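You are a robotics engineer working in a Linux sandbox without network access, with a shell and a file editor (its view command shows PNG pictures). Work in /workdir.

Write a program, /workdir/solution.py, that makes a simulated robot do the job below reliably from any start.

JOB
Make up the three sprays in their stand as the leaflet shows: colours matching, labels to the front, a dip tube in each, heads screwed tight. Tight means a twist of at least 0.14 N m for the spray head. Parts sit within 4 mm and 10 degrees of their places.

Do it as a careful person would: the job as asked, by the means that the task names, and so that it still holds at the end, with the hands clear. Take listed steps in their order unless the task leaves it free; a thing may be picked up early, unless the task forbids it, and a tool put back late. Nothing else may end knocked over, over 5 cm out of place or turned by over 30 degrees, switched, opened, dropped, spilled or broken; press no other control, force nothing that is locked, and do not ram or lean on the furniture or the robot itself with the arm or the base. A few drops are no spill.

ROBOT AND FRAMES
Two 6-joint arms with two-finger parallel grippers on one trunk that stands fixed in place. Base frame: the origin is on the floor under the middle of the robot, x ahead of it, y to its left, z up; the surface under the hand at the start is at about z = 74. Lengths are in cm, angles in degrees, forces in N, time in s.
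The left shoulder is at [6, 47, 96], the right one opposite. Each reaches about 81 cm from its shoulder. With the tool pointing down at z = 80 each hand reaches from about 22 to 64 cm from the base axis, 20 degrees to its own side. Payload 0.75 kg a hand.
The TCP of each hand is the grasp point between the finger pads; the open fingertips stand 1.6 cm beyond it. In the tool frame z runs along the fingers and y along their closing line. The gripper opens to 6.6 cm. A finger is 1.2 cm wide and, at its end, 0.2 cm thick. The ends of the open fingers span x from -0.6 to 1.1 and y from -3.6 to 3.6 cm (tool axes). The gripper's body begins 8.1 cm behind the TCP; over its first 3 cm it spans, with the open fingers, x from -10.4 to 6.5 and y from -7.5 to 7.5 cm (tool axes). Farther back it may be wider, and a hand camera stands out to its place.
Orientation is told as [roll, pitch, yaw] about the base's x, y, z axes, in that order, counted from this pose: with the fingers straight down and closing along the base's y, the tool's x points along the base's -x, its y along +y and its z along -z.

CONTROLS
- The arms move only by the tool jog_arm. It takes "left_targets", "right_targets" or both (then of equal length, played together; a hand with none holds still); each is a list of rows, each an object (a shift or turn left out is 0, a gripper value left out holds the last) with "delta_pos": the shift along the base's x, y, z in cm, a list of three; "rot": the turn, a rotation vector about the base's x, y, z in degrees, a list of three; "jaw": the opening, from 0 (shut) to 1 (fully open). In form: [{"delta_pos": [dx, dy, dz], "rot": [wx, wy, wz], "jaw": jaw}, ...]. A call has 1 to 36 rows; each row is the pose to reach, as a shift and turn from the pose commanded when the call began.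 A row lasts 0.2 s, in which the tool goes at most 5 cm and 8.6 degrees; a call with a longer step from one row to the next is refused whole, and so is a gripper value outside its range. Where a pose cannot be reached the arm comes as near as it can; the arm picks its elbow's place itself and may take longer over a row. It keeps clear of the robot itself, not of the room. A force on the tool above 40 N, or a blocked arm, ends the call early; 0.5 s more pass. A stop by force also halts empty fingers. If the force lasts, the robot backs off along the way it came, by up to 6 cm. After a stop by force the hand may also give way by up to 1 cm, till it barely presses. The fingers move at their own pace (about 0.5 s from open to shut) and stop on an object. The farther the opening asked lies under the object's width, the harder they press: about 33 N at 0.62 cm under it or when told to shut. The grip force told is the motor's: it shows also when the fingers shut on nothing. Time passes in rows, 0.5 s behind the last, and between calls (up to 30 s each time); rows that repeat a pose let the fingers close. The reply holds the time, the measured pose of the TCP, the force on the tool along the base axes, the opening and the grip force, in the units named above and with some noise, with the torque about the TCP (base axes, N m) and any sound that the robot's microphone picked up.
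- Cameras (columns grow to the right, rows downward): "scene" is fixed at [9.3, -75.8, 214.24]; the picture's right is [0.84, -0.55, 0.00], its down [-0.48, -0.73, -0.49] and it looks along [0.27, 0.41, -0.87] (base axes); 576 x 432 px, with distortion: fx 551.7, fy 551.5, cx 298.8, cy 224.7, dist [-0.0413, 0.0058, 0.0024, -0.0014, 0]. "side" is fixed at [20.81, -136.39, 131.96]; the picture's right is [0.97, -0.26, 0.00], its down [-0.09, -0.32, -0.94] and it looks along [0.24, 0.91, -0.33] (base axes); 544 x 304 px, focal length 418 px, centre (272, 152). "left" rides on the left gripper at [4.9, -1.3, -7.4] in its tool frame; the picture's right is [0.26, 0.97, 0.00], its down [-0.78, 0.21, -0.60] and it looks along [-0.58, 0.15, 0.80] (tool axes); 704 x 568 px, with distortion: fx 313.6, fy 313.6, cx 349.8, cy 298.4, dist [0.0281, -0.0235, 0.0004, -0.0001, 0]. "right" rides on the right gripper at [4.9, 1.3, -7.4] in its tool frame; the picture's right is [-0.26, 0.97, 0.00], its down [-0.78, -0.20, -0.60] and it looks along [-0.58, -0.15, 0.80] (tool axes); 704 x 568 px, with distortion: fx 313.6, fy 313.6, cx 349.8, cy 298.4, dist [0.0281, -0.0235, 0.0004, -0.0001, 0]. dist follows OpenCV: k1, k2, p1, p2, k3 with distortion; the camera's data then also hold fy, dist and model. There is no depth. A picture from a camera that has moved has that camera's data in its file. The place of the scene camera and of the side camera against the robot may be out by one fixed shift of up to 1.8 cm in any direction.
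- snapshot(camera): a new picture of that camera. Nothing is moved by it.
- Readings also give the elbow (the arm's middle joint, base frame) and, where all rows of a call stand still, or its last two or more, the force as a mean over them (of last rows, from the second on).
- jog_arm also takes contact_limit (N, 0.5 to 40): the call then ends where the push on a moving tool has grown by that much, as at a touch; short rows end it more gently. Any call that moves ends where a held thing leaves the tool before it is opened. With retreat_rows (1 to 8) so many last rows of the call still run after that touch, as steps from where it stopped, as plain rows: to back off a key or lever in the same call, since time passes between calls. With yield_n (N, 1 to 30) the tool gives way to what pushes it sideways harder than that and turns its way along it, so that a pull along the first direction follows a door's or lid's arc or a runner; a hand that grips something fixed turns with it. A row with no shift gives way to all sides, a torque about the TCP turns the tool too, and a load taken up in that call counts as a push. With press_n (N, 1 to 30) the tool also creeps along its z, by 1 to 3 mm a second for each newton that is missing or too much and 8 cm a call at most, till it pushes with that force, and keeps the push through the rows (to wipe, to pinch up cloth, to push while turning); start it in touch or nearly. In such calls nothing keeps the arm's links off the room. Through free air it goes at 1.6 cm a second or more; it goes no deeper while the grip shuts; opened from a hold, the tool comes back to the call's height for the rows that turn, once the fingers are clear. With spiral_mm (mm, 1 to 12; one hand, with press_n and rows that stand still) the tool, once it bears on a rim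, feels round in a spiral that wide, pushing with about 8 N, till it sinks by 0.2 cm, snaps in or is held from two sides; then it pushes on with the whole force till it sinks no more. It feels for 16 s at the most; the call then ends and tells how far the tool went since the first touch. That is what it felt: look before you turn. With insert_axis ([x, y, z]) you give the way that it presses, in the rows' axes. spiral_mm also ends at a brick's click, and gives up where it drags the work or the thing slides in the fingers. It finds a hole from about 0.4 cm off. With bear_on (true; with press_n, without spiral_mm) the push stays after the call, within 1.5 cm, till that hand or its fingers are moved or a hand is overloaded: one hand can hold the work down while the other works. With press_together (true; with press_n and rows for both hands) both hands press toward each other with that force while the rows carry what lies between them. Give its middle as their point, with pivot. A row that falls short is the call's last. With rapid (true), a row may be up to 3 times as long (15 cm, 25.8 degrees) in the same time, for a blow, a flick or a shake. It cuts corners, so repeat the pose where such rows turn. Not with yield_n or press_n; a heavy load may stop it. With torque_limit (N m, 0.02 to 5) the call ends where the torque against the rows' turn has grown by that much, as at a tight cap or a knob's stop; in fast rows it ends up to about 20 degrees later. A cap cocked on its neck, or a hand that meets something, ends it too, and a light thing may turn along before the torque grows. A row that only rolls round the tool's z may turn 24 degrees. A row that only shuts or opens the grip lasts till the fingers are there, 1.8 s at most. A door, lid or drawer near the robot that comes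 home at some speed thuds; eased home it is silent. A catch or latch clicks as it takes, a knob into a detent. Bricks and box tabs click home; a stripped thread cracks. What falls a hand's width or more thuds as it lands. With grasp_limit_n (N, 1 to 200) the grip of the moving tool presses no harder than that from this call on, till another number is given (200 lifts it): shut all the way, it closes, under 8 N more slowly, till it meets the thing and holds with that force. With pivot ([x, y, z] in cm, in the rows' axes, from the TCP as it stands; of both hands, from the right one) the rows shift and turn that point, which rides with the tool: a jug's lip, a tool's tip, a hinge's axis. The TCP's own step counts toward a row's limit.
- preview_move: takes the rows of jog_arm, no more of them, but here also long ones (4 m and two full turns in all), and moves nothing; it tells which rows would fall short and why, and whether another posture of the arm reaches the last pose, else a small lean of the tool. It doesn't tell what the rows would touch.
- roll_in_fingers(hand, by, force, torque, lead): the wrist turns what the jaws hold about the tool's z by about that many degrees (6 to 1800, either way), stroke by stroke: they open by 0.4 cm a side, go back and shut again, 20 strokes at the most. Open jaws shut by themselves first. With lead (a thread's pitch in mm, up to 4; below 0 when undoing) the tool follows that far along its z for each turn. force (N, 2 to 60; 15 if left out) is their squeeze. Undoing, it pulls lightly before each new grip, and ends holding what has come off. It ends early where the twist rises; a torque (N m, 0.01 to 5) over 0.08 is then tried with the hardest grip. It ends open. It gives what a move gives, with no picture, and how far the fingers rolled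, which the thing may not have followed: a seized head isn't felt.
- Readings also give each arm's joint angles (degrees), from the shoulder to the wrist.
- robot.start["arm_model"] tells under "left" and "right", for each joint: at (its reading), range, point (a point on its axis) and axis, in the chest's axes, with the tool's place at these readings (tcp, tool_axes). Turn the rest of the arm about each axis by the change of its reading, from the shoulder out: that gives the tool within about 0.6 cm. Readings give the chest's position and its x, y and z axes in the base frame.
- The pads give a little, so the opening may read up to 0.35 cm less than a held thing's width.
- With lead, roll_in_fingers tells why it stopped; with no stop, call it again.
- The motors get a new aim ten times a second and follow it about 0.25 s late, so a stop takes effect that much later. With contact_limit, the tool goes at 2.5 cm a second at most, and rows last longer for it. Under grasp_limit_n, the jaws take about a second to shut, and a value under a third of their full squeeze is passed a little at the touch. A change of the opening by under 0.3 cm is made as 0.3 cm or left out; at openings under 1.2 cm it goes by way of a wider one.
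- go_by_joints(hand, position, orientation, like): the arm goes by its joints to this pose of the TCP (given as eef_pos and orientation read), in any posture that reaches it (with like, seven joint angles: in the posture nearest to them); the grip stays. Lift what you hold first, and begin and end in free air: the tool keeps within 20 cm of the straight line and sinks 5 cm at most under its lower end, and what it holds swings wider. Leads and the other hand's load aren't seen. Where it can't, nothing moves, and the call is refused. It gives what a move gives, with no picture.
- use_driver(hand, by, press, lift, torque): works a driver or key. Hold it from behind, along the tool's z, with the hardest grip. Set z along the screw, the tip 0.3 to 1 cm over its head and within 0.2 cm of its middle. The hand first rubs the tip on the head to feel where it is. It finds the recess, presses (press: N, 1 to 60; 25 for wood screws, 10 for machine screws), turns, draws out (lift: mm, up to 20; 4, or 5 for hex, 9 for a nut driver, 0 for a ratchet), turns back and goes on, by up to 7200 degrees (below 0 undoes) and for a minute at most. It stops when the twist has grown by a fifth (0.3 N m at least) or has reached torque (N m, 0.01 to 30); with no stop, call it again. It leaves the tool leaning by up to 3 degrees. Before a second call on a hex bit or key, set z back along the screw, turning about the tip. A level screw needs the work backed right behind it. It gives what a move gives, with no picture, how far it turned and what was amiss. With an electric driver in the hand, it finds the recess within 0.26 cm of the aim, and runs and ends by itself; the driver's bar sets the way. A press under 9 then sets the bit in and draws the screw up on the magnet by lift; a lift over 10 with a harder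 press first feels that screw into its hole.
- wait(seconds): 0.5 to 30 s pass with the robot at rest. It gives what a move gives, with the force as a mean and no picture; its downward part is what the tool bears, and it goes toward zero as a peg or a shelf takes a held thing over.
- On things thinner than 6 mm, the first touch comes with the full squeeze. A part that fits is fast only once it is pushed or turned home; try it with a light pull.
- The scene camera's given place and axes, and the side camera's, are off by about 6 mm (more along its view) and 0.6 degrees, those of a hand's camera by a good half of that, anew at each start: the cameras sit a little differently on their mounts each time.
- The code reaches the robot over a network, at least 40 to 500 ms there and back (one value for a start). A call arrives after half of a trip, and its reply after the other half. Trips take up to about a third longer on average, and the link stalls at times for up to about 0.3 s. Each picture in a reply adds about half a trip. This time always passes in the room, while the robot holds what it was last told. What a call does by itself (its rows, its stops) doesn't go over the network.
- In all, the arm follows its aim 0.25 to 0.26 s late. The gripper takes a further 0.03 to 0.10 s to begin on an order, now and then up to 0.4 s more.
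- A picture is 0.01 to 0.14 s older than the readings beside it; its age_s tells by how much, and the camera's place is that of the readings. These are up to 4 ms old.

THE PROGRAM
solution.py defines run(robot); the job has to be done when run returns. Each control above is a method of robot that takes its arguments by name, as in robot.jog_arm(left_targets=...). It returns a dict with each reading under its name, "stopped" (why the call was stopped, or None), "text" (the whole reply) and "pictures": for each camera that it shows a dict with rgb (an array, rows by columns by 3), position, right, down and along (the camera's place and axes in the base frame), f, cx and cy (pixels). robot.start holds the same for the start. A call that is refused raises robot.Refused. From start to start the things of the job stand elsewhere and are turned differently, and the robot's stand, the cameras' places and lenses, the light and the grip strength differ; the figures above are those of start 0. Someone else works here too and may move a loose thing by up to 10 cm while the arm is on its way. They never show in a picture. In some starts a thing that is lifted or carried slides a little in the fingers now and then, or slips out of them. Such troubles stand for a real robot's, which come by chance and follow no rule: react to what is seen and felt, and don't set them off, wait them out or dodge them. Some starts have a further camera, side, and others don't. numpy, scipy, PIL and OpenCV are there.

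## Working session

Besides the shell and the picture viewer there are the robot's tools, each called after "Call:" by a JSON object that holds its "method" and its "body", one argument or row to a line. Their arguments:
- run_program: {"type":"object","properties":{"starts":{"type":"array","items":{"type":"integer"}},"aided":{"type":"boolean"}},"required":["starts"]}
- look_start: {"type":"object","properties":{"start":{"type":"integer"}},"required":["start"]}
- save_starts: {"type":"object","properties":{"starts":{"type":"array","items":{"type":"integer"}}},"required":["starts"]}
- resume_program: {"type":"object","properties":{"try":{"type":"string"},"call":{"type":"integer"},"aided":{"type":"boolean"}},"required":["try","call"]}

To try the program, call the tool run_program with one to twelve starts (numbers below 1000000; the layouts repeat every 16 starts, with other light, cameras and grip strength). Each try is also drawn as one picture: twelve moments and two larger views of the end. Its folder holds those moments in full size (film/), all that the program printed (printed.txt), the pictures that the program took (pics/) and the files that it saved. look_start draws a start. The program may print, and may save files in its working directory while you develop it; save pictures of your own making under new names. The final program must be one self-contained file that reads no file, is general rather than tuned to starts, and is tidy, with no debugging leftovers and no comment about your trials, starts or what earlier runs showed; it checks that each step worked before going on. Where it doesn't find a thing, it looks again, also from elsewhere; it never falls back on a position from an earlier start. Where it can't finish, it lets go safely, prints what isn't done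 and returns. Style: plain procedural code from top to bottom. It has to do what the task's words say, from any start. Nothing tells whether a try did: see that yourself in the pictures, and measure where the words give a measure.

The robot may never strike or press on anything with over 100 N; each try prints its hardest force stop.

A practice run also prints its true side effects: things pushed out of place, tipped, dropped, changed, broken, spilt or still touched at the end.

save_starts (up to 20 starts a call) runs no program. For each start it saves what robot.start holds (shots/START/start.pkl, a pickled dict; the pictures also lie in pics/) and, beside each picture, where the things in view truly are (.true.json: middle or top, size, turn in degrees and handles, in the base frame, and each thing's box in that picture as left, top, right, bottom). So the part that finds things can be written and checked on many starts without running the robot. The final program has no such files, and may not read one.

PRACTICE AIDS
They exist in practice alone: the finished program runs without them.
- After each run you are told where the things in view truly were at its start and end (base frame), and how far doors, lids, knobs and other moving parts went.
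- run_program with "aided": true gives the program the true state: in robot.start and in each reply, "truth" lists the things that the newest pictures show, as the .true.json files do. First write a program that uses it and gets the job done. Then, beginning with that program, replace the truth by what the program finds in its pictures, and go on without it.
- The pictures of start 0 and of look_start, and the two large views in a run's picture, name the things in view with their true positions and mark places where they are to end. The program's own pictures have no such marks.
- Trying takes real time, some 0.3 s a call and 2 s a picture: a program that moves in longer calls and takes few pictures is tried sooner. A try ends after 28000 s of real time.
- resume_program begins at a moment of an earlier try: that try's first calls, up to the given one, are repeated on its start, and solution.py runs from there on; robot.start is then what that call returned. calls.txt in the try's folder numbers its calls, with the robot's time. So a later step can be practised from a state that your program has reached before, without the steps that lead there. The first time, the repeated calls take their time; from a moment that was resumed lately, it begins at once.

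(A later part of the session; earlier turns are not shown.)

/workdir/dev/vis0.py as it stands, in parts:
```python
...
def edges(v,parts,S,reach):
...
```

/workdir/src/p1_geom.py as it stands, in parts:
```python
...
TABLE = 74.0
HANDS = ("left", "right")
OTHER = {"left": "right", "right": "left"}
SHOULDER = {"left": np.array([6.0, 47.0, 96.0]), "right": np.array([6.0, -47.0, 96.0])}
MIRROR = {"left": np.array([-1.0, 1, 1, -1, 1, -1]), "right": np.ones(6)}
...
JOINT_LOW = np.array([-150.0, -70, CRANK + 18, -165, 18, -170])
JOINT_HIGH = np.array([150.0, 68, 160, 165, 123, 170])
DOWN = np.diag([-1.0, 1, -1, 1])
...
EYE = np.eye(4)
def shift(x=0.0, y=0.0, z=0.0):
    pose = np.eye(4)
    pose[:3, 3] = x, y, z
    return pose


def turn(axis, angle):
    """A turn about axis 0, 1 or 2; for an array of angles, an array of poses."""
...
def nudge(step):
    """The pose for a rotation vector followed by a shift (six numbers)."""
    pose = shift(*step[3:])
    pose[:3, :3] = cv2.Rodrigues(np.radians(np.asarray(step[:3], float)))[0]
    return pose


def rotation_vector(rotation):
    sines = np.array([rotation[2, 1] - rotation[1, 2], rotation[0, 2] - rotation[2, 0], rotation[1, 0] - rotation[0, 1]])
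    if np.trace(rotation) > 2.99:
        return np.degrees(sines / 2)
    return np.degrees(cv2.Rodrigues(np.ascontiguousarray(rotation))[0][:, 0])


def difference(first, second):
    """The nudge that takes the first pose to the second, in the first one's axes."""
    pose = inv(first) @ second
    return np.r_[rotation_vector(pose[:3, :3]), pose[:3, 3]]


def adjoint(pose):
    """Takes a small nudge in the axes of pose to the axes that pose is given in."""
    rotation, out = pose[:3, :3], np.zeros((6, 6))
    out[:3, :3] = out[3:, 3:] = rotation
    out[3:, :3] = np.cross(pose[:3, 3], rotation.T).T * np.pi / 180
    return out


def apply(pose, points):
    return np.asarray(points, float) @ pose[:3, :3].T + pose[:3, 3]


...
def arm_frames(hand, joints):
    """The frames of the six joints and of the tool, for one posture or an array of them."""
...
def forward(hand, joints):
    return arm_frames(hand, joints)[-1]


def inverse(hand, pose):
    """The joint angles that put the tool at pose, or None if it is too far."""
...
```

```bash
cd /workdir/src; cat > p2_shapes.py <<'E'
# ---------------------------------------------------------------- shapes
# A shape is a list of convex parts, each with the paint that its outline is recognised by.

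COLOURS = ("blue", "green", "pink")
PITCH = 11.27
POCKET_FLOOR, POCKET_TOP = 1.15, 4.2
BOTTLE_HEIGHT, TUBE_LENGTH, HEAD_HEIGHT = 14.2, 14.4, 7.0


def part(points, paint):
    points = np.asarray(points, float)
    low, high = points.min(0), points.max(0)
    return {"points": points, "paint": paint, "middle": (low + high) / 2, "half": (high - low) / 2,
            "planes": np.unique(ConvexHull(points).equations.round(5), axis=0)}


def box(xs, ys, zs):
    return np.array(list(itertools.product(xs, ys, zs)), float)


def lathe(*sections, count=32):
    """Points round the z axis; a section is (z, radius) or (z, x radius, y radius, squareness)."""
    angles = np.arange(count) * 2 * np.pi / count
    circle = np.c_[np.cos(angles), np.sin(angles)]
    rings = []
    for z, *size in sections:
        rx, ry, power = size if len(size) == 3 else (size[0], size[0], 2)
        rings.append(np.c_[np.sign(circle) * abs(circle) ** (2 / power) * (rx, ry), np.full(count, z)])
    return np.vstack(rings)


def slab(profile, half_width, radius):
    """An outline in the x-z plane, drawn out along y, with rounded edges."""
    corners = np.array(profile, float)
    sides = np.roll(corners, -1, 0) - corners
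    normals = np.c_[sides[:, 1], -sides[:, 0]] / norm(sides, axis=1)[:, None]
    mitres = normals + np.roll(normals, 1, 0)
    core = corners - radius * mitres / (mitres * normals).sum(1)[:, None]
    ball = np.delete(box(*[(-1, 0, 1)] * 3), 13, 0)
    ball *= radius / norm(ball, axis=1)[:, None]
    return np.vstack([ball + (x, y, z) for x, z in core for y in (radius - half_width, half_width - radius)])


def stand_shape():
    """x runs from the blue pocket to the pink one; the front, with the colour patches, faces -y."""
    parts = [part(box(np.linspace(-15.8, 15.8, 17), (-4, 4), (0, POCKET_FLOOR)), "grey")]
    for x, colour in zip((-PITCH, 0, PITCH), COLOURS):
        parts.append(part(box((x - 3.54, x + 3.54), (-2.5, 2.5), (POCKET_FLOOR, POCKET_TOP)), "grey"))
        parts.append(part(box((x - 2.6, x + 2.6), (-2.58, -2.49), (1.93, 3.48)), colour))
    return parts


def bottle_shape(colour):
    body = lathe((0, 2.67, 1.57, 3.07), (0.23, 2.92, 1.82, 3.07), (8.44, 2.92, 1.82, 3.07), (9.77, 2.48, 1.85, 2.71),
                 (11.21, 1.97, 1.75, 2.28), (12.24, 1.35, 1.32, 2))
    return [part(body, colour), part(lathe((12.14, 1.27), (BOTTLE_HEIGHT, 1.27)), colour)]


def tube_shape():
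    return [part(lathe((13.3, 1.2), (13.45, 1.2)), "white"), part(lathe((13.45, 0.55), (TUBE_LENGTH, 0.55), count=20), "white"),
            part(lathe((0, 0.25), (12.5, 0.25), count=12), "white"), part(lathe((12.5, 0.25), (13.3, 0.6), count=20), "white")]


def head_shape(colour):
    """The origin is under the middle of the collar; the nozzle points along -x."""
    profile = [(3.6, 3.8), (2.4, 6.55), (1.4, 7.0), (-4.1, 7.0), (-4.1, 5.0), (-0.9, 4.0)]
    return [part(lathe((0, 1.72), (3.0, 1.72), (3.3, 1.2)), colour), part(lathe((3.2, 1.1), (4.4, 1.1), count=24), colour),
            part(slab(profile, 1.15, 0.26), colour),
            part(slab([(-4.0, 5.2), (-4.0, 6.8), (-5.3, 6.8), (-5.3, 5.2)], 0.75, 0.2), "white"),
            part(box((-3.9, -2.4), (-0.65, 0.65), (0.5, 4.8)), None)]


def finger_shape(gap):
    tip = np.array([(0.83, 0, 1.5), (-0.16, 0, 1.5), (0.83, 0.16, 1.5), (-0.16, 0.16, 1.5),
                    (-2.02, 0.49, -4), (1.8, 1.91, -3), (-2.02, 1.99, -4), (1.8, 0.49, -3)])
    root = np.vstack([box((1.6,), (0.3, 1.8), (-2.5,)), box((-1.7,), (0.3, 1.8), (-3,)),
                      box((-3.2,), (0.5, 4), (-7,)), box((3.7,), (0.6, 4), (-5.3, -7))])
    return [part((points + (0, gap / 2, 0)) * (1, side, 1), paint)
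            for side in (-1, 1) for points, paint in ((tip, "black"), (root, None))]


def shape_of(kind, colour=None):
    if kind == "stand":
        return stand_shape()
    if kind == "tube":
        return tube_shape()
    return bottle_shape(colour) if kind == "bottle" else head_shape(colour)


def hand_balls(gap):
    """Balls (x, y, z, radius) that cover a gripper, in its tool frame."""
    fingers = [(x, side * (gap / 2 + y), z, radius) for side in (-1, 1) for x, y, z, radius in
               ((0.33, 0.1, 1.1, 0.5), (0.3, 0.3, 0.2, 0.7), (0.2, 0.6, -1.2, 1.1), (0, 1.1, -3, 1.8), (0, 1.9, -5.5, 2.6))]
    body = [(x, y, -9.6, 1.6) for x in (-9, -6, -3, 0, 2.5, 5) for y in (-6, -3, 0, 3, 6) if x > -7 or abs(y) < 4]
    return np.array(fingers + body + [(4.9, 0, -7.4, 1.6), (-7, 0, -12.5, 3), (0, 0, -13, 5), (0, 0, -17, 4), (0, 0, -20, 4)])


def shape_balls(parts):
    """Small balls that fill the parts' bounding boxes."""
    balls = []
    for piece in parts:
        radius = min(0.8, piece["half"].min())
        spans = [np.linspace(-h, h, 1 + math.ceil(h - 0.2)) if h > 0.2 else [0] for h in piece["half"] - radius]
        balls += [(*(piece["middle"] + point), radius) for point in box(*spans)]
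    return np.array(balls)


E
cat > p3_world.py <<'E'
# ---------------------------------------------------------------- world model
# Every node (arm, hand, camera, thing) has a pose in its parent and six error terms in one
# covariance matrix, so that a picture corrects the things and the arms together.

nodes = {}
state = {}
JOINT_DOUBT = (2.0, 2.0, 2.0, 2.5, 2.5, 2.5)
HAND_DOUBT = np.array([0.7, 0.7, 0.7, 0.2, 0.2, 0.2])


class Trouble(Exception):
    """A step did not work; the job looks again and goes on."""


def add_node(name, parent, pose, doubt, **more):
    if name not in nodes:
        nodes[name] = {"slot": slice(len(state["cov"]), len(state["cov"]) + 6)}
        state["cov"] = np.pad(state["cov"], (0, 6))
    nodes[name].update(more)
    reset_node(name, parent, pose, doubt)


def reset_node(name, parent, pose, doubt):
    slot = nodes[name]["slot"]
    nodes[name].update(parent=parent, pose=pose)
    state["cov"][slot] = state["cov"][:, slot] = 0
    add_doubt(name, doubt)


def add_doubt(name, doubt):
    slot = nodes[name]["slot"]
    state["cov"][slot, slot] += np.diag(np.square(doubt))


def world(name):
    return EYE if name is None else world(nodes[name]["parent"]) @ nodes[name]["pose"]


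def lineage(name):
    return [] if name is None else [name] + lineage(nodes[name]["parent"])


def sensitivity(name, frame):
    """How the error terms move a node, as a nudge in the axes of frame."""
    out = np.zeros((6, len(state["cov"])))
    for link in lineage(name):
        node = nodes[link]
        if "offset" in node:
            frames = arm_frames(node["hand"], joints(node["hand"]) + node["offset"])
            axes = [adjoint(inv(frame) @ joint)[:, axis] for joint, axis in zip(frames, (2, 1, 1, 0, 1, 0))]
            out[:, node["slot"]] = np.array(axes).T * MIRROR[node["hand"]]
        else:
            out[:, node["slot"]] = adjoint(inv(frame) @ world(link))
    return out


def relative_sensitivity(name, base):
    frame = world(name)
    return sensitivity(name, frame) - sensitivity(base, frame)


def correct(sense, prior, step, posterior):
    """Spread a measured step, whose covariance went from prior to posterior, over all nodes."""
    gain = state["cov"] @ sense.T @ inv(prior)
    change = gain @ step
    cov = state["cov"] - gain @ (prior - posterior) @ gain.T
    state["cov"] = (cov + cov.T) / 2
    for node in nodes.values():
        if "offset" in node:
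            node["offset"] = node["offset"] + change[node["slot"]]
            node["pose"] = forward(node["hand"], joints(node["hand"]) + node["offset"])
        else:
            node["pose"] = node["pose"] @ nudge(change[node["slot"]])


def constrain(name, base, pose, doubt):
    """Tell the model that a node lies at pose in base, give or take doubt."""
    sense = relative_sensitivity(name, base)
    prior = sense @ state["cov"] @ sense.T + 1e-8 * np.eye(6)
    gain = prior @ inv(prior + np.diag(np.square(doubt)))
    correct(sense, prior, gain @ difference(inv(world(base)) @ world(name), pose), prior - gain @ prior)


def reparent(name, parent):
    """Hand a node over to another parent, keeping its place and what is known of it."""
    mix = np.eye(len(state["cov"]))
    mix[nodes[name]["slot"]] = relative_sensitivity(name, parent)
    state["cov"] = mix @ state["cov"] @ mix.T
    nodes[name].update(pose=inv(world(parent)) @ world(name), parent=parent)


def things(kind=None):
    return [name for name, node in nodes.items() if node.get("found") and kind in (None, node["kind"])]


def held(hand):
    return next((name for name in things() if nodes[name]["parent"] == hand), None)


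def joints(hand):
    return np.array(state["reading"][hand + "_joint angles"])[[0, 1, 3, 4, 5, 6]]


def finger_gap(hand):
    return state["reading"][hand + "_finger_gap"]


def take_reading(reply):
    """Follow the arms' readings; what was known of a hand's small errors fades as it moves."""
    state["reading"] = reply
    for hand in HANDS:
        arm, node = nodes[hand + " arm"], nodes[hand]
        pose = forward(hand, joints(hand) + arm["offset"])
        moved = difference(arm["pose"], pose)
        keep = math.exp(-norm(moved[:3]) / 150 - norm(moved[3:]) / 40)
        arm["pose"], node["pose"] = pose, nudge(keep * difference(EYE, node["pose"]))
        state["cov"][node["slot"]] *= keep
        state["cov"][:, node["slot"]] *= keep
        add_doubt(hand, HAND_DOUBT * math.sqrt(1 - keep ** 2))


def camera_pose(picture):
    pose = shift(*picture["position"])
    left, _, right = np.linalg.svd(np.array([picture["right"], picture["down"], picture["along"]]).T)
    pose[:3, :3] = left @ right
    return pose


def begin(robot):
    nodes.clear()
    state.update(robot=robot, reading=robot.start, cov=np.zeros((0, 0)), slack={hand: -SAG for hand in HANDS})
    for hand in HANDS:
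        pose = forward(hand, joints(hand))
        add_node(hand + " arm", None, pose, JOINT_DOUBT, hand=hand, offset=np.zeros(6))
        add_node(hand, hand + " arm", EYE, HAND_DOUBT)
    for name, picture in robot.start["pictures"].items():
        if name in HANDS:
            add_node(name + " camera", name, inv(world(name)) @ camera_pose(picture), (0.3,) * 6)
        else:
            add_node(name + " camera", None, camera_pose(picture), (0.5, 0.5, 0.5, 1.2, 1.2, 1.2))


E
cat > p5_motion.py <<'E'
# ---------------------------------------------------------------- motion

PLAY = np.array([0.2, 1.2, 0.35, 0.2, 0.2, 0.22])
SAG = np.array([0.0, 0.5, -0.5, 0.0, 0.0, 0.0])
JOINT_SWEEP = np.array([0.9, 0.9, 0.7, 0.3, 0.35, 0.15])
OPEN = 6.6


def posture(hand, pose, spare=0.0):
    """The joint readings at which the tool truly is at pose, or None."""
    q = inverse(hand, pose @ inv(nodes[hand]["pose"]))
    if q is not None:
        q = q - nodes[hand + " arm"]["offset"]
        if (q > JOINT_LOW + spare).all() and (q < JOINT_HIGH - spare).all():
            return q
    return None


def load_balls(name, in_tool):
    balls = nodes[name]["balls"]
    return np.c_[apply(in_tool, balls[:, :3]), balls[:, 3]]


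def carried(hand):
    return [load_balls(name, inv(world(hand)) @ world(name)) for name in things() if hand in lineage(name)]


def arm_balls(hand, postures, balls):
    """Centres and radii of the balls given in the tool frame, then of those that cover the arm."""
    frames = arm_frames(hand, np.atleast_2d(postures) + nodes[hand + " arm"]["offset"])
    tool = frames[6] @ nodes[hand]["pose"]
    centres = balls[:, :3] @ tool[:, :3, :3].transpose(0, 2, 1) + tool[:, None, :3, 3]
    shoulder, elbow, wrist = (frames[i][:, None, :3, 3] for i in (1, 2, 4))
    share = np.linspace(0, 0.85, 6)[:, None]
    links = [elbow + share * (wrist - elbow), elbow + share[1:] * (shoulder - elbow)]
    return np.concatenate([centres] + links, 1), np.r_[balls[:, 3], np.full(11, 4.5)]


def room(centres, radii, ignore=()):
    """For each set of balls, the least distance to the table and to the things on it."""
    least = centres[..., 2] - radii - ground(centres) if TABLE not in ignore else np.full(centres.shape[:-1], 99.0)
    for name in things():
        if name in ignore or set(lineage(name)) & {*HANDS}:
            continue
        local = apply(inv(world(name)), centres)
        for piece in nodes[name]["parts"]:
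            out = abs(local - piece["middle"]) - piece["half"]
            least = np.minimum(least, norm(np.maximum(out, 0), axis=-1) + np.minimum(out.max(-1), 0) - radii)
    return least.min(-1)


def clearance(hand, postures, balls, ignore=(), alone=False):
    centres, radii = arm_balls(hand, postures, balls)
    least = room(centres, radii, ignore)
    if not alone:
        other = OTHER[hand]
        far, far_radii = arm_balls(other, joints(other), np.vstack([hand_balls(OPEN)] + carried(other)))
        apart = (cdist(centres.reshape(-1, 3), far[0]) - far_radii).min(1).reshape(len(centres), -1) - radii
        least = np.minimum(least, apart.min(1) - 2)
    return least


def sweep(first, second):
    return norm((second - first) * JOINT_SWEEP)


def route(hand, goal, margin=2.0):
    """Postures that lead to goal with room to spare, or None."""
    balls = np.vstack([hand_balls(finger_gap(hand))] + carried(hand))
    ends = np.array([joints(hand), goal])
    at_ends = clearance(hand, ends, balls)

    def is_clear(postures):
        from_ends = cdist(postures * JOINT_SWEEP, ends * JOINT_SWEEP)
        needed = np.minimum((at_ends - 0.25 + 0.15 * from_ends).min(1), margin)
        return clearance(hand, postures, balls) >= needed

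    def between(first, second):
        return np.linspace(first, second, 2 + int(sweep(first, second) / 1.5))

    if is_clear(between(*ends)).all():
        return [goal]
    stops = []
    for pose in forward(hand, ends + nodes[hand + " arm"]["offset"]):
        inward = (SHOULDER[hand] - pose[:3, 3]) * (1, 1, 0) / norm((SHOULDER[hand] - pose[:3, 3])[:2])
        stops += [posture(hand, shift(*(back * inward + (0, 0, up))) @ pose) for up in (0, 3, 6, 10, 15, 20) for back in (0, 4, 10)]
    stops = [q for q in stops if q is not None]
    for spread in (6, 12, 25):
        guesses = np.linspace(*ends, 80) + state["chance"].normal(size=(80, 6)) * spread * (0.7, 1, 1, 1, 1.2, 1.5)
        stops += list(np.clip(guesses, JOINT_LOW + 2, JOINT_HIGH - 2))
        stops = [q for q, clear in zip(stops, is_clear(np.array(stops))) if clear]
        points = np.array([*ends, *stops])
        cost = cdist(points * JOINT_SWEEP, points * JOINT_SWEEP)
        queue, done, checks = [(0.0, 0.0, (0,))], set(), 0
        while queue and checks < 500:
            _, spent, path = heapq.heappop(queue)
            if path[-1] in done:
                continue
            checks += 1
            if len(path) > 1 and not is_clear(between(points[path[-2]], points[path[-1]])).all():
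                continue
            if path[-1] == 1:
                return list(points[list(path[1:])])
            done.add(path[-1])
            for k in set(range(len(points))) - done:
                total = spent + cost[path[-1], k] + 3
                heapq.heappush(queue, (total + 1.5 * cost[k, 1], total, path + (k,)))
    return None


def jog(hand, postures, pace=4.0, gap=None, touch=False, **options):
    """Drive the arm through postures at pace cm a row, leading each joint by its play.

    Returns why the robot stopped early, or None."""
    path = [joints(hand)]
    for q in postures:
        path += list(np.linspace(path[-1], q, 2 + int(sweep(path[-1], q) / 0.3))[1:])
    slack, aims = state["slack"][hand], []
    for before, q in zip(path[:1] + path, path):
        slack = np.clip(slack - 10 * (q - before), -PLAY, PLAY) if aims else slack
        aims.append(q - SAG - slack)
    poses, kept = forward(hand, np.array(aims)), [0]
    for k in range(2, len(aims)):
        step = difference(poses[kept[-1]], poses[k])
        if norm(forward(hand, path[k])[:3, 3] - forward(hand, path[kept[-1]])[:3, 3]) > pace \
                or norm(step[3:]) > 4.8 or norm(step[:3]) > 8.2 or sweep(path[kept[-1]], path[k]) > 2 * pace:
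            kept.append(k - 1)
    kept.append(len(aims) - 1)
    for first in range(0, len(kept) - 1, 36):
        chunk = kept[first:first + 37]
        rows = [{"delta_pos": (poses[k] - poses[chunk[0]])[:3, 3].tolist(),
                 "rot": rotation_vector(poses[k][:3, :3] @ poses[chunk[0]][:3, :3].T).tolist()} for k in chunk[1:]]
        if gap is not None:
            rows[0]["jaw"] = gap / OPEN
        reply = state["robot"].jog_arm(**{hand + "_targets": rows}, **options)
        take_reading(reply)
        if reply["stopped"] or "out of reach" in reply["text"]:
            state["slack"] = {side: -SAG for side in HANDS}
            return reply["stopped"] or "out of reach"
    moved = abs(joints(hand) - path[0]) > 0.25
    left_over = joints(hand) - SAG - aims[-1]
    state["slack"][hand] = left_over if touch else np.where(moved, slack, np.clip(left_over, -PLAY, PLAY))
    return None


def line(hand, first, second, spare=0.0):
    """Postures along the straight way between two poses of the tool, or None."""
    step = difference(first, second)
    count = 1 + int(max(norm(step[3:]), norm(step[:3]) / 5))
    postures = [posture(hand, first @ nudge(step * k / count), spare) for k in range(1, count + 1)]
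    if any(q is None for q in postures) or any(sweep(*pair) > 12 for pair in zip(postures, postures[1:])):
        return None
    return postures


def slide(hand, pose, pace=2.0, **options):
    postures = line(hand, world(hand), pose, -5)
    if postures is None or sweep(joints(hand), postures[0]) > 12:
        raise Trouble("the way is out of the %s arm's reach" % hand)
    return jog(hand, postures, pace, **options)


def settle(hand, pose, within=0.12, tries=4):
    """Go straight to pose and take out what the soft joints leave over."""
    for _ in range(tries):
        if slide(hand, pose):
            raise Trouble("the %s hand met something" % hand)
        error = difference(world(hand), pose)
        if norm(error[3:]) < within and norm(error[:3]) < 0.8:
            break


def travel(hand, goal, gap=None):
    """Go to a posture by a clear way."""
    postures = route(hand, goal)
    if postures is None:
        raise Trouble("no clear way for the %s hand" % hand)
    if jog(hand, postures, 2.5 if held(hand) else 4.0, gap):
        raise Trouble("the %s hand was stopped on its way" % hand)


def set_fingers(hand, gap, force=200):
    row = {"jaw": gap / OPEN}
    take_reading(state["robot"].jog_arm(**{hand + "_targets": [row] * 3}, grasp_limit_n=force))


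E
cat > ../dev/aid.py <<'E'
# ---- development aids
import pickle, time
np.set_printoptions(precision=2, suppress=True, linewidth=200)
LOG=[]
def ground(c): return TABLE+0*c[...,2]
def P(p,o=(0,0,0)): return shift(*p)@turn(2,o[2])@turn(1,o[1])@turn(0,o[0])@DOWN
def add_thing(name,kind,colour,pose,doubt=(1,1,1,.1,.1,.1)):
    parts=shape_of(kind,colour)
    add_node(name,None,pose,doubt,kind=kind,colour=colour,parts=parts,balls=shape_balls(parts),found=True)
def raw(c,tag=''):
    r=state['robot'].snapshot(camera=c)
    state['truth']=r.get('truth')
    LOG.append(dict(tag=tag,cam=c,pic=r['pictures'][c],read={k:v for k,v in state['reading'].items() if k not in('pictures','arm_model')},truth=r.get('truth'),slack=dict(state['slack'])))
    return r
def save(): pickle.dump(LOG,open('log.pkl','wb'))
def tpose(t):
    M=shift(t['centre'][0],t['centre'][1],t['foot_top_z'][0])@turn(2,t['yaw'])
    return M@shift(0.95) if t['name']=='spray head' else M
def show(h,tag=''):
    r=state['reading']; print(tag,h[0],'t',r['time_s'],'p',world(h)[:3,3],'o',r[h+'_orientation'],'slack',state['slack'][h],'F',r[h+'_ft_force'],'T',r[h+'_wrist_torque'],'gap',r[h+'_finger_gap'],r[h+'_finger_force'],'stop',r['stopped'])
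E
cat > ../dev/e2.py <<'E'
def run(robot):
    begin(robot); state['chance']=np.random.default_rng(1)
    try: go(robot)
    finally: save()
def go(robot):
    rng=np.random.default_rng(2)
    for c in HANDS: raw(c,'start')
    for h,y in(('left',50),('right',-50)): travel(h,posture(h,P([28,y,108])))
    raw('scene'); T=robot.start['truth']+state['truth']
    K={'spray stand':'stand','refill bottle':'bottle','dip tube':'tube','spray head':'head'}
    for t in T:
        if t['name'] in K and not any(norm(world(n)[:2,3]-tpose(t)[:2,3])<2 for n in things()): add_thing('t%d'%len(things()),K[t['name']],'green',tpose(t))
    st=world(things('stand')[0])
    for h in HANDS:
        cam=nodes[h+' camera']['pose']; n=0
        while n<14:
            p=np.array([rng.uniform(22,50),rng.uniform(-35,35),rng.uniform(92,108)])
            if p[0]>36 and p[1]<-5 and p[2]<104: continue
            M=shift(*p)@turn(2,rng.uniform(-180,180))@nudge([*rng.uniform(-25,25,2),0,0,0,0])@DOWN
            q=posture(h,M,4)
            if q is None or clearance(h,q,hand_balls(6.6))[0]<5: continue
            X=apply(inv(M@cam)@st,box((-15,-7,0,7,15),(-4,4),(2,))); uv=X[:,:2]/X[:,2:]*313.6+(350,298)
            if (X[:,2]<5).any() or X[5,2]>40: continue
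            ok=(uv[:,0]>10)&(uv[:,0]<694)&(uv[:,1]>10)&(uv[:,1]<558)&((uv[:,1]<200)|(abs(uv[:,0]-350)<90))
            if ok.mean()<.85: continue
            if route(h,q) is None: continue
            travel(h,q); n+=1
            print(h,'miss',joints(h)-q,difference(world(h),M)[3:]); raw(h,'far')
            if n%3==0:
                for dz in(1.5,-1.5):
                    G=shift(0,0,dz)@world(h)
                    if posture(h,G) is None: continue
                    slide(h,G); print('   small',difference(world(h),G)); raw(h,'small')
        travel(h,posture(h,P([28,50 if h=='left' else -50,108])))
        if robot.start['time_s']==0 and abs(st[0,3]-51.3)<.2:
            for g in(5,4,3,2.3,1.1,0):
                set_fingers(h,g); raw(h,'gap')
            set_fingers(h,6.6)
E
cd ..; cat src/p1_geom.py src/p2_shapes.py src/p3_world.py src/p5_motion.py dev/aid.py dev/e2.py > solution.py; python3 -c "import solution"
```

```text
(no output)
```

Call:
{"method": "run_program", "body": {
  "starts": [1,2,7,12,15],
  "aided": true
}}

```text
start 1: the program ran to its end; ended at 164 s after 120 calls; force stops 0; side effects: none; picture: runs/008_start1/film.png
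truly, at the start (base frame, cm): spray stand middle [51.3, -7.5, 76.1], turned -96.0 degrees; refill bottle middle [47.5, 17.6, 81.9], turned -25.0 degrees; dip tube middle [58.0, 31.8, 82.0], turned 85.0 degrees; refill bottle middle [44.2, 32.4, 81.9], turned -28.0 degrees; dip tube middle [57.3, 24.4, 82.0], turned 85.0 degrees; refill bottle middle [52.6, 32.6, 81.9], turned -75.0 degrees; dip tube middle [57.0, 17.1, 82.0], turned 85.0 degrees; spray head middle [45.3, -44.6, 79.7], turned 0.0 degrees; spray head middle [45.3, -29.4, 79.7], turned 0.0 degrees; spray head middle [47.3, -37.0, 79.7], turned 0.0 degrees; spray head board middle [47.2, -37.0, 75.7], turned -90.0 degrees
truly, at the end (base frame, cm): spray stand middle [51.3, -7.5, 76.1], turned -96.0 degrees; refill bottle middle [47.5, 17.6, 81.9], turned -25.0 degrees; dip tube middle [58.0, 31.8, 82.0], turned 85.0 degrees; refill bottle middle [44.2, 32.4, 81.9], turned -28.0 degrees; dip tube middle [57.3, 24.4, 82.0], turned 85.0 degrees; refill bottle middle [52.6, 32.6, 81.9], turned -75.0 degrees; dip tube middle [57.0, 17.1, 82.0], turned 85.0 degrees; spray head middle [45.3, -44.6, 79.7], turned 0.0 degrees; spray head middle [45.3, -29.4, 79.7], turned 0.0 degrees; spray head middle [47.3, -37.0, 79.7], turned 0.0 degrees; spray head board middle [47.2, -37.0, 75.7], turned -90.0 degrees
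 0.19]
left miss [ 0.54  2.91 -4.27 -0.74  5.69 -0.43] [-0.28 -0.18 -0.5 ]
   small [-0.74  0.29  0.29  0.15  0.43  0.59]
   small [-0.1   0.08 -0.01  0.08  0.1   0.11]
left miss [-0.64  1.73 -1.87  1.57  3.96 -0.33] [-0.56  0.39 -0.59]
left miss [-1.38  3.38 -6.25  3.37  4.98 -2.22] [-0.66 -0.34 -0.01]
left miss [-0.33  5.22 -9.74  1.1   7.94  1.48] [-0.04  0.   -0.05]
   small [ 0.04 -0.01  0.04  0.05  0.05 -0.14]
left miss [-0.32 -1.01  0.74  2.02 -0.12 -2.49] [-0.19 -0.07  0.51]
left miss [-0.82  1.22 -1.82  2.12  1.71 -1.24] [-0.1  -0.12 -0.32]
left miss [-0.61  2.22 -5.07  1.88  5.4  -1.65] [-0.45 -0.3   0.63]
   small [-0.14  0.15  0.03  0.23  0.13 -0.23]
   small [ 0.    0.    0.17 -0.17 -0.    0.26]
left miss [-0.39  3.23 -5.21  1.14  5.05 -1.7 ] [-0.16  0.03 -0.37]
left miss [-0.98  1.13 -2.66  3.08  3.94 -1.87] [-0.2   0.07  0.07]
left miss [-0.06  0.54 -0.55  1.24  0.31 -0.81] [ 0.39 -0.03 -0.27]
   small [ 0.05 -0.28  0.24 -0.11 -0.24  0.01]
   small [-0.09 -0.33 -0.25 -0.11  0.02 -0.05]
left miss [-0.55 -0.06 -0.8   1.35  0.6  -1.02] [-0.12  0.13  0.26]
left miss [ 0.2   2.1  -3.94 -0.5   4.7   1.14] [-0.03  0.01  0.39]
right miss [ 0.42  1.49 -0.57 -0.58  1.01  0.58] [ 0.19 -0.01 -0.88]
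right miss [ 0.64  1.61 -2.44 -2.3   2.42  1.05] [-0.27  0.   -0.22]
right miss [-0.34 -0.03  0.28  1.17 -0.41 -1.18] [ 0.12  0.09 -0.23]
   small [ 0.12 -0.04  0.17  0.03  0.07  0.01]
   small [ 0.05  0.18 -0.15 -0.04  0.11  0.04]
right miss [-0.82  5.44 -7.32  2.42  5.74 -0.2 ] [ 0.26  0.21 -1.76]
right miss [ -1.09   5.88 -16.58   2.3   12.55  -4.26] [-0.45  0.81  2.3 ]
right miss [-0.23  2.78 -4.25  0.89  4.07 -0.82] [-0.18  0.2  -0.31]
   small [ 0.03  0.2   0.15  0.21  0.02 -0.21]
   small [-0.01 -0.12 -0.03 -0.14  0.02  0.07]
right miss [-0.44  2.69 -4.58  1.51  4.73 -0.59] [-0.09 -0.1  -0.13]
right miss [-0.65  0.23 -1.37  1.52  1.48 -0.81] [ 0.18 -0.07  0.48]
right miss [-0.73  0.4   0.54  1.46  0.11 -0.42] [-0.23  0.23 -0.52]
   small [ 0.07 -0.07 -0.17  0.06  0.01 -0.01]
   small [-0.45 -0.06  0.02  0.15  0.19  0.1 ]
right miss [ 0.28 -1.6   1.19  0.54 -0.33 -1.  ] [-0.36 -0.32  0.67]
right miss [-0.6   2.28 -3.11  1.06  2.88 -0.8 ] [-0.29 -0.03 -0.41]
right miss [ 0.55  0.8  -0.4  -1.09  1.06 -0.01] [ 0.3  -0.12 -0.32]
   small [ 0.01 -0.17 -0.23  0.05 -0.02 -0.04]
   small [-0.02  0.17  0.11 -0.02  0.13  0.13]
right miss [ 0.56  0.29 -0.81 -1.17  1.38  0.43] [-0.07 -0.05  0.31]
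right miss [-0.69  0.39 -0.58  1.54  0.51 -0.5 ] [-0.15  0.01 -0.09]

start 2: the program ran to its end; ended at 142 s after 95 calls; force stops 0; side effects: none; picture: runs/008_start2/film.png
truly, at the start (base frame, cm): spray stand middle [41.8, -18.4, 76.1], turned -88.0 degrees; refill bottle middle [32.6, 2.7, 81.9], turned 86.0 degrees; dip tube middle [45.2, 18.4, 82.0], turned 85.0 degrees; refill bottle middle [36.1, 19.5, 81.9], turned 155.0 degrees; dip tube middle [44.6, 10.9, 82.0], turned 85.0 degrees; refill bottle middle [35.5, 11.8, 81.9], turned 0.0 degrees; dip tube middle [44.3, 3.7, 82.0], turned 85.0 degrees; spray head middle [26.7, -62.4, 79.7], turned -32.0 degrees; spray head middle [34.9, -49.5, 79.7], turned -32.0 degrees; spray head middle [32.5, -57.0, 79.7], turned -32.0 degrees; bottle and tube board middle [39.2, 11.5, 77.0], turned -95.0 degrees; spray leaflet middle [60.9, -56.4, 87.3], turned -91.0 degrees; spray head board middle [32.4, -57.0, 75.7], turned -122.0 degrees
truly, at the end (base frame, cm): spray stand middle [41.8, -18.4, 76.1], turned -88.0 degrees; refill bottle middle [32.6, 2.7, 81.9], turned 86.0 degrees; dip tube middle [45.2, 18.4, 82.0], turned 85.0 degrees; refill bottle middle [36.1, 19.5, 81.9], turned 155.0 degrees; dip tube middle [44.6, 10.9, 82.0], turned 85.0 degrees; refill bottle middle [35.5, 11.8, 81.9], turned 0.0 degrees; dip tube middle [44.3, 3.7, 82.0], turned 85.0 degrees; spray head middle [26.7, -62.4, 79.7], turned -32.0 degrees; spray head middle [34.9, -49.5, 79.7], turned -32.0 degrees; spray head middle [32.5, -57.0, 79.7], turned -32.0 degrees; spray head board middle [32.4, -57.0, 75.7], turned -122.0 degrees; spray leaflet middle [60.9, -56.4, 87.3], turned -91.0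 degrees
.87  1.55  0.83 -1.1 ] [-0.03  0.24  0.23]
   small [-0.11  0.03 -0.06 -0.04 -0.01  0.02]
   small [-0.18  0.11 -0.15  0.14  0.19  0.36]
left miss [ 0.34  0.08  0.92 -0.8  -0.2   0.67] [-0.38 -0.43 -0.42]
left miss [-0.64 -1.15 -0.76  1.27  0.37 -1.22] [0.72 0.41 0.83]
left miss [ 0.14  0.7   0.91  0.18 -0.05 -0.34] [-0.7  -0.01 -1.12]
   small [-0.27  0.39 -0.25  0.15  0.21  0.03]
   small [ 0.01 -0.2  -0.1   0.06  0.06  0.1 ]
left miss [-0.09  2.6  -5.3  -0.39  6.01  1.66] [-0.08 -0.19  0.73]
left miss [ 0.19  0.55 -2.26 -1.    3.89  0.36] [-0.21  0.08  0.49]
left miss [ 0.01  3.   -3.24 -0.22  2.73  1.41] [-0.68  0.17 -0.74]
   small [ 0.07  0.03  0.23 -0.01 -0.03 -0.02]
   small [-0.   -0.01 -0.2   0.02 -0.1   0.16]
left miss [ 0.43  0.21  0.14 -0.94  0.43 -0.21] [ 0.18  0.23 -0.23]
left miss [-0.58  2.32 -4.1   1.93  2.97 -0.89] [ 0.06 -0.05 -0.34]
left miss [ 0.5  -0.06 -0.45 -1.57  0.67  1.19] [ 0.01 -0.16  0.24]
   small [-0.45  0.23  0.33  0.14  0.08 -0.21]
   small [ 0.34 -0.55 -0.34 -0.23 -0.15  0.29]
left miss [ 0.26  0.01 -0.67 -0.18 -0.07  1.15] [-0.05 -0.37  0.25]
left miss [ 0.22 -0.34  1.88 -0.64 -0.31 -0.07] [ 0.31  0.7  -0.51]
right miss [-1.44  0.7  -0.25  0.86 -0.48 -1.47] [ 0.42  0.09 -0.19]
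right miss [-0.01  0.88  0.91 -0.07 -0.03 -0.27] [ 0.42  0.27 -1.2 ]
right miss [ 0.23  0.11  0.26 -0.28 -0.69  0.55] [-0.08  0.02 -0.25]
   small [-0.24  0.31  0.09  0.08 -0.   -0.11]
   small [-0.22 -0.07  0.29 -0.1   0.19  0.23]
right miss [ 0.46  4.77 -8.22 -1.93  6.29 -2.28] [-0.17  0.16 -0.07]
right miss [-1.05  0.36 -3.33  3.22  4.65 -3.06] [ 0.4  -0.24  0.98]
right miss [-0.24  0.95  0.12  1.14  0.36  0.07] [-0.18 -0.19 -0.83]
   small [0.07 0.18 0.06 0.09 0.05 0.04]
   small [ 0.05 -0.13 -0.08  0.05 -0.06  0.06]
right miss [ 0.09 -0.23  0.81 -0.05 -0.16 -0.22] [-0.23 -0.02 -0.21]
right miss [ 0.91  1.15 -2.53 -2.77  2.91  2.97] [-0.13 -0.21  0.15]
right miss [-0.65  1.22 -1.11  1.49  1.42 -1.04] [-0.15 -0.   -0.62]
   small [ 0.04  0.09  0.37  0.04 -0.07 -0.13]
   small [-0.03  0.21  0.11  0.03  0.01  0.21]
right miss [  0.53   7.5  -13.36  -2.26   8.5   -1.38] [-0.41 -0.1  -0.09]
right miss [-0.15 -0.97 -0.75 -0.32  0.8   0.3 ] [-0.05 -0.38  1.02]
right miss [-0.08  2.06 -1.84  0.96  2.27 -0.51] [-0.26 -0.33 -0.84]
   small [ 0.09 -0.02  0.09 -0.02 -0.02  0.01]
   small [ 0.04  0.19  0.09  0.02 -0.06  0.1 ]
right miss [ 0.55  0.92 -1.37 -1.53  2.22  0.4 ] [0.17 0.08 0.03]
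right miss [-1.05  0.56 -2.32  2.34  2.9  -1.13] [0.2  0.02 0.65]

start 7: the program ran to its end; ended at 182 s after 97 calls; force stops 0; side effects: none; picture: runs/008_start7/film.png
truly, at the start (base frame, cm): spray stand middle [40.3, -12.7, 76.1], turned -89.0 degrees; refill bottle middle [32.1, 8.6, 81.9], turned 53.0 degrees; dip tube middle [43.3, 24.3, 82.0], turned 91.0 degrees; refill bottle middle [34.2, 24.5, 81.9], turned 161.0 degrees; dip tube middle [43.4, 16.8, 82.0], turned 91.0 degrees; refill bottle middle [34.3, 16.8, 81.9], turned 6.0 degrees; dip tube middle [43.8, 9.6, 82.0], turned 91.0 degrees; spray head middle [35.4, -58.2, 79.7], turned -10.0 degrees; spray head middle [38.1, -43.3, 79.7], turned -10.0 degrees; spray head middle [38.8, -51.1, 79.7], turned -10.0 degrees; bottle and tube board middle [38.1, 16.8, 77.0], turned -89.0 degrees
truly, at the end (base frame, cm): spray stand middle [40.3, -12.7, 76.1], turned -89.0 degrees; refill bottle middle [32.1, 8.6, 81.9], turned 53.0 degrees; dip tube middle [43.3, 24.3, 82.0], turned 91.0 degrees; refill bottle middle [34.2, 24.5, 81.9], turned 161.0 degrees; dip tube middle [43.4, 16.8, 82.0], turned 91.0 degrees; refill bottle middle [34.3, 16.8, 81.9], turned 6.0 degrees; dip tube middle [43.8, 9.6, 82.0], turned 91.0 degrees; spray head middle [35.4, -58.2, 79.7], turned -10.0 degrees; spray head middle [38.1, -43.3, 79.7], turned -10.0 degrees; spray head middle [38.8, -51.1, 79.7], turned -10.0 degrees; spray head board middle [38.6, -51.1, 75.7], turned -100.0 degrees; spray leaflet middle [61.8, -37.3, 87.3], turned -89.0 degrees
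.51  3.23 -2.07] [-0.28  0.46  0.5 ]
   small [ 0.27 -0.04  0.04  0.03 -0.3  -0.4 ]
   small [ 0.13  0.31 -0.13 -0.04  0.09  0.06]
left miss [-0.35  0.09  0.2   1.02  0.02  0.54] [ 0.05 -0.05 -0.05]
left miss [-0.45  0.42 -1.17  1.65  1.63 -1.6 ] [-0.11  0.08  0.2 ]
left miss [-0.71  2.19 -3.27  0.73  4.28  0.32] [-0.37  0.25 -0.22]
   small [-0.29 -0.13 -0.07 -0.21  0.01 -0.12]
   small [-0.27  0.08  0.16 -0.08  0.37 -0.23]
left miss [ 0.66  0.35 -4.66  0.47  7.47 -1.92] [0.83 0.47 1.38]
left miss [-0.06  1.    0.01  0.58  0.05 -0.34] [-0.39  0.08 -0.99]
left miss [ 0.21  2.9  -5.6  -0.59  6.01  2.26] [-0.11 -0.35  0.58]
   small [ 0.02  0.02 -0.23  0.01  0.15 -0.15]
   small [-0.01 -0.03  0.09 -0.03 -0.15  0.37]
left miss [ 0.19  0.65 -2.46 -1.1   3.79  0.66] [-0.08  0.12  0.5 ]
left miss [ 0.12  2.48 -2.15 -0.13  2.18  0.18] [ 0.16  0.09 -1.28]
left miss [ 0.58  1.55 -2.54 -1.45  3.77  1.34] [-0.39  0.06 -0.02]
   small [ 0.05  0.93 -0.24  0.13  0.02  0.77]
   small [ 0.24 -0.09 -0.06  0.01  0.01  0.02]
left miss [-0.16  0.81 -0.98  0.77  2.21 -0.39] [ 0.32 -0.   -0.16]
left miss [-0.32  0.77 -0.02  0.87  0.62 -1.07] [ 0.26  0.22 -0.47]
right miss [-0.77  1.03 -0.28  0.26  0.69 -0.82] [-0.33  0.19 -0.54]
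right miss [-0.19 -0.52  0.25  0.66 -0.52 -0.23] [ 0.15 -0.02  0.21]
right miss [-0.24  1.93 -1.64  0.27  2.18 -0.33] [ 0.06 -0.21 -0.7 ]
   small [ 0.05 -0.27 -0.08 -0.12 -0.11 -0.02]
   small [-0.15  0.32 -0.25  0.04  0.01 -0.1 ]
right miss [-0.36 -0.22  1.01  1.14 -0.42 -0.69] [ 0.16  0.13 -0.28]
right miss [ 0.44  1.53 -2.6  -1.64  3.53 -1.13] [-0.28 -0.26  0.39]
right miss [ 0.78  2.36 -2.89 -1.03  3.56  1.49] [-0.1  -0.27 -0.33]
   small [ 0.08  0.52  0.08  0.26 -0.07  0.09]
   small [ 0.03 -0.13 -0.03 -0.05  0.1   0.25]
right miss [-0.47  1.23 -2.49  1.1   3.52 -1.28] [-0.07 -0.23  0.19]
right miss [ 0.87  0.1  -1.28 -1.64  2.33  2.47] [-0.24 -0.31  0.34]
right miss [-0.13  1.06  0.08 -0.19 -0.02 -0.71] [-0.06 -0.17 -0.93]
   small [ 0.05  0.19  0.19 -0.02 -0.12 -0.12]
   small [ 0.05 -0.13 -0.06  0.02  0.03  0.21]
right miss [-0.1   1.67 -2.99  0.19  4.14 -0.07] [ 0.05 -0.21  0.21]
right miss [-0.36  2.91 -4.02  0.47  4.15 -1.12] [-0.03  0.   -0.59]
right miss [-0.33 -0.15 -1.02  0.94  1.16  0.22] [ 0.09 -0.08  0.63]
   small [ 0.09  0.4  -0.19  0.09 -0.03  0.05]
   small [ 0.01 -0.4  -0.04 -0.07  0.   -0.18]
right miss [-0.36  4.14 -6.88  1.12  5.38 -1.25] [ 0.14  0.09 -0.56]
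right miss [ 0.69  5.63 -9.74 -2.02  6.86 -0.54] [ 0.42 -0.01  0.21]

start 12: the program ran to its end; ended at 144 s after 95 calls; force stops 0; side effects: none; picture: runs/008_start12/film.png
truly, at the start (base frame, cm): spray stand middle [47.4, -6.4, 76.1], turned -94.0 degrees; refill bottle middle [47.0, 16.2, 81.9], turned -116.0 degrees; dip tube middle [53.5, 32.1, 82.0], turned 86.0 degrees; refill bottle middle [40.7, 33.4, 81.9], turned 2.0 degrees; dip tube middle [53.0, 24.6, 82.0], turned 86.0 degrees; refill bottle middle [43.9, 25.4, 81.9], turned 1.0 degrees; dip tube middle [52.8, 17.4, 82.0], turned 86.0 degrees; spray head middle [36.5, -46.1, 79.7], turned -8.0 degrees; spray head middle [38.5, -31.1, 79.7], turned -8.0 degrees; spray head middle [39.5, -38.9, 79.7], turned -8.0 degrees; spray head board middle [39.3, -38.8, 75.7], turned -98.0 degrees
truly, at the end (base frame, cm): spray stand middle [47.4, -6.4, 76.1], turned -94.0 degrees; refill bottle middle [47.0, 16.2, 81.9], turned -116.0 degrees; dip tube middle [53.5, 32.1, 82.0], turned 86.0 degrees; refill bottle middle [40.7, 33.4, 81.9], turned 2.0 degrees; dip tube middle [53.0, 24.6, 82.0], turned 86.0 degrees; refill bottle middle [43.9, 25.4, 81.9], turned 1.0 degrees; dip tube middle [52.8, 17.4, 82.0], turned 86.0 degrees; spray head middle [36.5, -46.1, 79.7], turned -8.0 degrees; spray head middle [38.5, -31.1, 79.7], turned -8.0 degrees; spray head middle [39.5, -38.9, 79.7], turned -8.0 degrees; spray head board middle [39.3, -38.8, 75.7], turned -98.0 degrees
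.25 -0.17 -0.4 ] [ 0.19  0.12 -0.16]
   small [ 0.14 -0.01 -0.12 -0.18  0.   -0.23]
   small [-0.15  0.13 -0.04  0.05  0.18  0.22]
left miss [-0.06 -0.2   0.71  0.48 -0.35 -0.34] [-0.23  0.   -0.17]
left miss [-0.84  0.73 -2.07  1.67  2.26 -0.73] [ 0.03 -0.22  0.47]
left miss [ 0.89  0.15 -0.76 -2.    1.29  1.96] [-0.28  0.16  0.07]
   small [ 0.11 -0.13  0.4  -0.04 -0.07 -0.15]
   small [ 0.05 -0.12 -0.37 -0.02 -0.   -0.01]
left miss [-0.08  3.78 -6.35  0.17  6.58 -0.42] [-0.09 -0.05 -0.4 ]
left miss [-0.26 -1.09  0.22  0.27 -0.09  0.11] [-0.09 -0.14  0.76]
left miss [-0.13  3.92 -5.94  0.5   4.64  0.88] [ 0.2   0.01 -0.75]
   small [ 0.35 -0.09  0.2  -0.1   0.08 -0.03]
   small [-0.13  0.04 -0.29  0.05 -0.09 -0.14]
left miss [ 0.07  0.01 -0.62 -0.43  0.39  0.41] [-0.02  0.09  0.28]
left miss [-0.12  3.25 -6.19  0.28  5.86 -1.53] [-0.03  0.05  0.27]
left miss [ 0.23  1.72 -2.8  -0.39  3.67 -0.44] [ 0.07 -0.03  0.16]
   small [-0.04 -0.17 -0.34 -0.09 -0.02  0.1 ]
   small [ 0.03 -0.13  0.18  0.07 -0.    0.07]
left miss [ 0.49  1.32 -2.17 -1.22  3.    1.55] [-0.02  0.03  0.  ]
left miss [ 0.24  1.67 -1.82 -0.54  3.09 -0.54] [-0.24  0.16 -0.39]
right miss [-0.16  1.15  0.06  0.05  0.71 -0.22] [ 0.01  0.55 -0.95]
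right miss [-0.72  1.24 -1.96  1.94  1.52 -0.77] [ 0.07 -0.1  -0.25]
right miss [-0.85  0.02 -1.93  1.83  2.84 -0.89] [ 0.06 -0.17  0.96]
   small [ 0.41 -0.09 -0.02 -0.05 -0.05 -0.15]
   small [ 0.18 -0.09 -0.   -0.03 -0.06 -0.01]
right miss [ 0.71  0.86 -0.75 -1.49  0.98  0.71] [ 0.05 -0.02 -0.21]
right miss [-0.38  2.34 -2.65  1.03  3.08  0.88] [-0.16  0.11 -0.16]
right miss [-0.69  0.74 -1.35  1.94  2.22 -2.28] [0.02 0.09 0.03]
   small [ 0.07  0.13 -0.1   0.06  0.11 -0.11]
   small [ 0.02 -0.34  0.35 -0.13  0.    0.21]
right miss [ 0.82 -0.01 -0.77 -1.78  0.61  2.08] [-0.11  0.11  0.25]
right miss [-0.15  3.1  -4.5   0.32  4.72  0.04] [-0.16  0.11 -0.66]
right miss [ 0.53  1.51 -3.14 -2.78  3.51  1.85] [ 0.17 -0.18 -0.01]
   small [-0.26  0.23 -0.29  0.02 -0.02 -0.03]
   small [ 0.11 -0.06 -0.06  0.02  0.05  0.08]
right miss [-0.75  0.87 -2.81  2.67  3.36 -2.82] [ 0.23 -0.14  0.58]
right miss [-0.24  2.77 -4.12  0.87  3.49 -1.28] [ 0.27  0.17 -0.55]
right miss [-0.65  0.26 -3.03  3.22  4.15 -2.96] [ 0.1  -0.26  0.97]
   small [-0.26  0.02 -0.2   0.02  0.16 -0.16]
   small [-0.51  0.22  0.07  0.03 -0.01 -0.11]
right miss [ 0.05  0.18  0.74 -0.62 -0.49  0.64] [ 0.08  0.38 -0.4 ]
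right miss [-0.43  1.18 -2.05  1.65  1.66 -0.46] [ 0.34 -0.48  0.04]

start 15: the program ran to its end; ended at 152 s after 92 calls; force stops 0; side effects: none; picture: runs/008_start15/film.png
truly, at the start (base frame, cm): spray stand middle [42.5, -7.4, 76.1], turned -97.0 degrees; refill bottle middle [33.2, 13.5, 81.9], turned -127.0 degrees; dip tube middle [47.3, 30.1, 82.0], turned 83.0 degrees; refill bottle middle [41.2, 33.0, 81.9], turned 173.0 degrees; dip tube middle [46.4, 22.7, 82.0], turned 83.0 degrees; refill bottle middle [39.3, 23.7, 81.9], turned -59.0 degrees; dip tube middle [45.8, 15.5, 82.0], turned 83.0 degrees; spray head middle [32.6, -51.6, 79.7], turned -9.0 degrees; spray head middle [35.0, -36.6, 79.7], turned -9.0 degrees; spray head middle [35.8, -44.4, 79.7], turned -9.0 degrees; bottle and tube board middle [41.1, 23.4, 77.0], turned -97.0 degrees; spray head board middle [35.6, -44.4, 75.7], turned -99.0 degrees; spray leaflet middle [62.2, -39.3, 87.3], turned -106.0 degrees
truly, at the end (base frame, cm): spray stand middle [42.5, -7.4, 76.1], turned -97.0 degrees; refill bottle middle [33.2, 13.5, 81.9], turned -127.0 degrees; dip tube middle [47.3, 30.1, 82.0], turned 83.0 degrees; refill bottle middle [41.2, 33.0, 81.9], turned 173.0 degrees; dip tube middle [46.4, 22.7, 82.0], turned 83.0 degrees; refill bottle middle [39.3, 23.7, 81.9], turned -59.0 degrees; dip tube middle [45.8, 15.5, 82.0], turned 83.0 degrees; spray head middle [32.6, -51.6, 79.7], turned -9.0 degrees; spray head middle [35.0, -36.6, 79.7], turned -9.0 degrees; spray head middle [35.8, -44.4, 79.7], turned -9.0 degrees; spray head board middle [35.6, -44.4, 75.7], turned -99.0 degrees; spray leaflet middle [62.2, -39.3, 87.3], turned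 -106.0 degrees
ft miss [-0.21  2.97 -6.21  0.83  7.34 -0.44] [ 0.04 -0.03  0.13]
left miss [-0.85  2.92 -5.37  1.65  5.93 -1.4 ] [ 0.26 -0.06 -0.  ]
   small [ 0.4   0.37  0.42  0.05 -0.23 -0.17]
   small [-0.19 -0.32 -0.19 -0.01  0.19  0.32]
left miss [-0.51  2.66 -4.81  1.68  3.97 -1.5 ] [ 0.17  0.11 -0.12]
left miss [ 1.16 -0.35 -1.86 -2.23  4.57  2.18] [ 0.4  -0.02  0.91]
left miss [-0.06  1.1  -0.09  0.78  0.05  0.16] [-0.41  0.14 -1.04]
   small [-0.13  0.   -0.15  0.04  0.18 -0.02]
   small [ 0.22 -0.17 -0.11  0.01  0.01 -0.25]
left miss [-0.94  0.43 -1.27  2.27  1.86 -0.73] [-0.04 -0.03  0.37]
left miss [ 0.69  0.35 -1.76 -2.2   2.19  1.86] [0.02 0.2  0.37]
left miss [-0.18  2.88 -4.55  0.27  5.18 -0.02] [ 0.02  0.13 -0.45]
   small [ 0.15 -0.13 -0.2  -0.   -0.01 -0.05]
   small [-0.08  0.2  -0.17  0.01 -0.02 -0.04]
left miss [-0.06 -0.49 -0.68 -0.13  0.51  0.61] [-0.22 -0.29  0.66]
left miss [-0.52  0.17  0.68  1.07  0.72 -0.87] [ 0.52  0.22 -0.22]
left miss [-1.12  2.13 -4.3   2.47  3.61 -3.12] [0.29 0.33 0.21]
   small [-0.03  0.04 -0.45 -0.23 -0.02 -0.2 ]
   small [ 0.01  0.25 -0.03  0.15  0.01  0.18]
left miss [ 0.28 -0.08  0.11 -0.46 -0.09  1.25] [-0.07 -0.03 -0.02]
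left miss [ 0.15  3.86 -6.53 -0.66  6.07  1.74] [-0.13  0.19 -0.45]
right miss [-0.14  1.73 -0.64 -0.23  0.98 -0.23] [ 0.1  -0.36 -1.06]
right miss [-0.36  0.58 -0.09  0.84  0.08 -0.49] [ 0.16 -0.03 -0.52]
right miss [-1.02  2.26 -5.09  2.17  5.16 -1.21] [ 0.18 -0.04  0.85]
   small [-0.32 -0.4  -0.02 -0.07  0.07 -0.39]
   small [ 0.09  0.18  0.01  0.15 -0.07  0.43]
right miss [ 0.13  1.33 -2.59  0.7   3.82 -0.98] [0.08 0.01 0.29]
right miss [ 0.47  0.6  -1.68 -1.54  2.43  1.77] [ 0.01 -0.13  0.27]
right miss [-0.03  0.96  0.38 -0.19 -0.12 -0.31] [-0.18 -0.19 -0.97]
   small [-0.15  0.28  0.    0.04 -0.03 -0.02]
   small [ 0.18  0.09 -0.1   0.09 -0.17  0.19]
right miss [ 0.    1.47 -2.59  0.29  3.84  0.13] [ 0.17 -0.15  0.19]
right miss [-0.26  2.31 -3.32  0.87  4.15 -1.02] [-0.33  0.01 -0.4 ]
right miss [ -0.36   8.64 -16.28   1.12  10.88  -1.45] [-0.04  0.38 -0.19]
right miss [-0.25 -0.58 -1.32 -0.02  0.88 -1.03] [-0.6  -0.24  0.88]
right miss [ 0.08  2.95 -3.41 -0.03  3.62  0.21] [-0.18 -0.11 -0.98]
right miss [ 0.78  0.5  -1.04 -2.02  2.17  1.15] [0.1  0.09 0.24]
   small [-0.39  0.34  0.1  -0.06  0.15 -0.26]
   small [ 0.28 -0.39 -0.28 -0.01 -0.09  0.37]
right miss [ 0.67  1.51 -3.6  -0.98  4.45  0.99] [-0.12  0.43  0.73]
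right miss [ 0.37  1.32 -0.24 -0.91  1.04  0.33] [-0.14 -0.17 -0.88]
```

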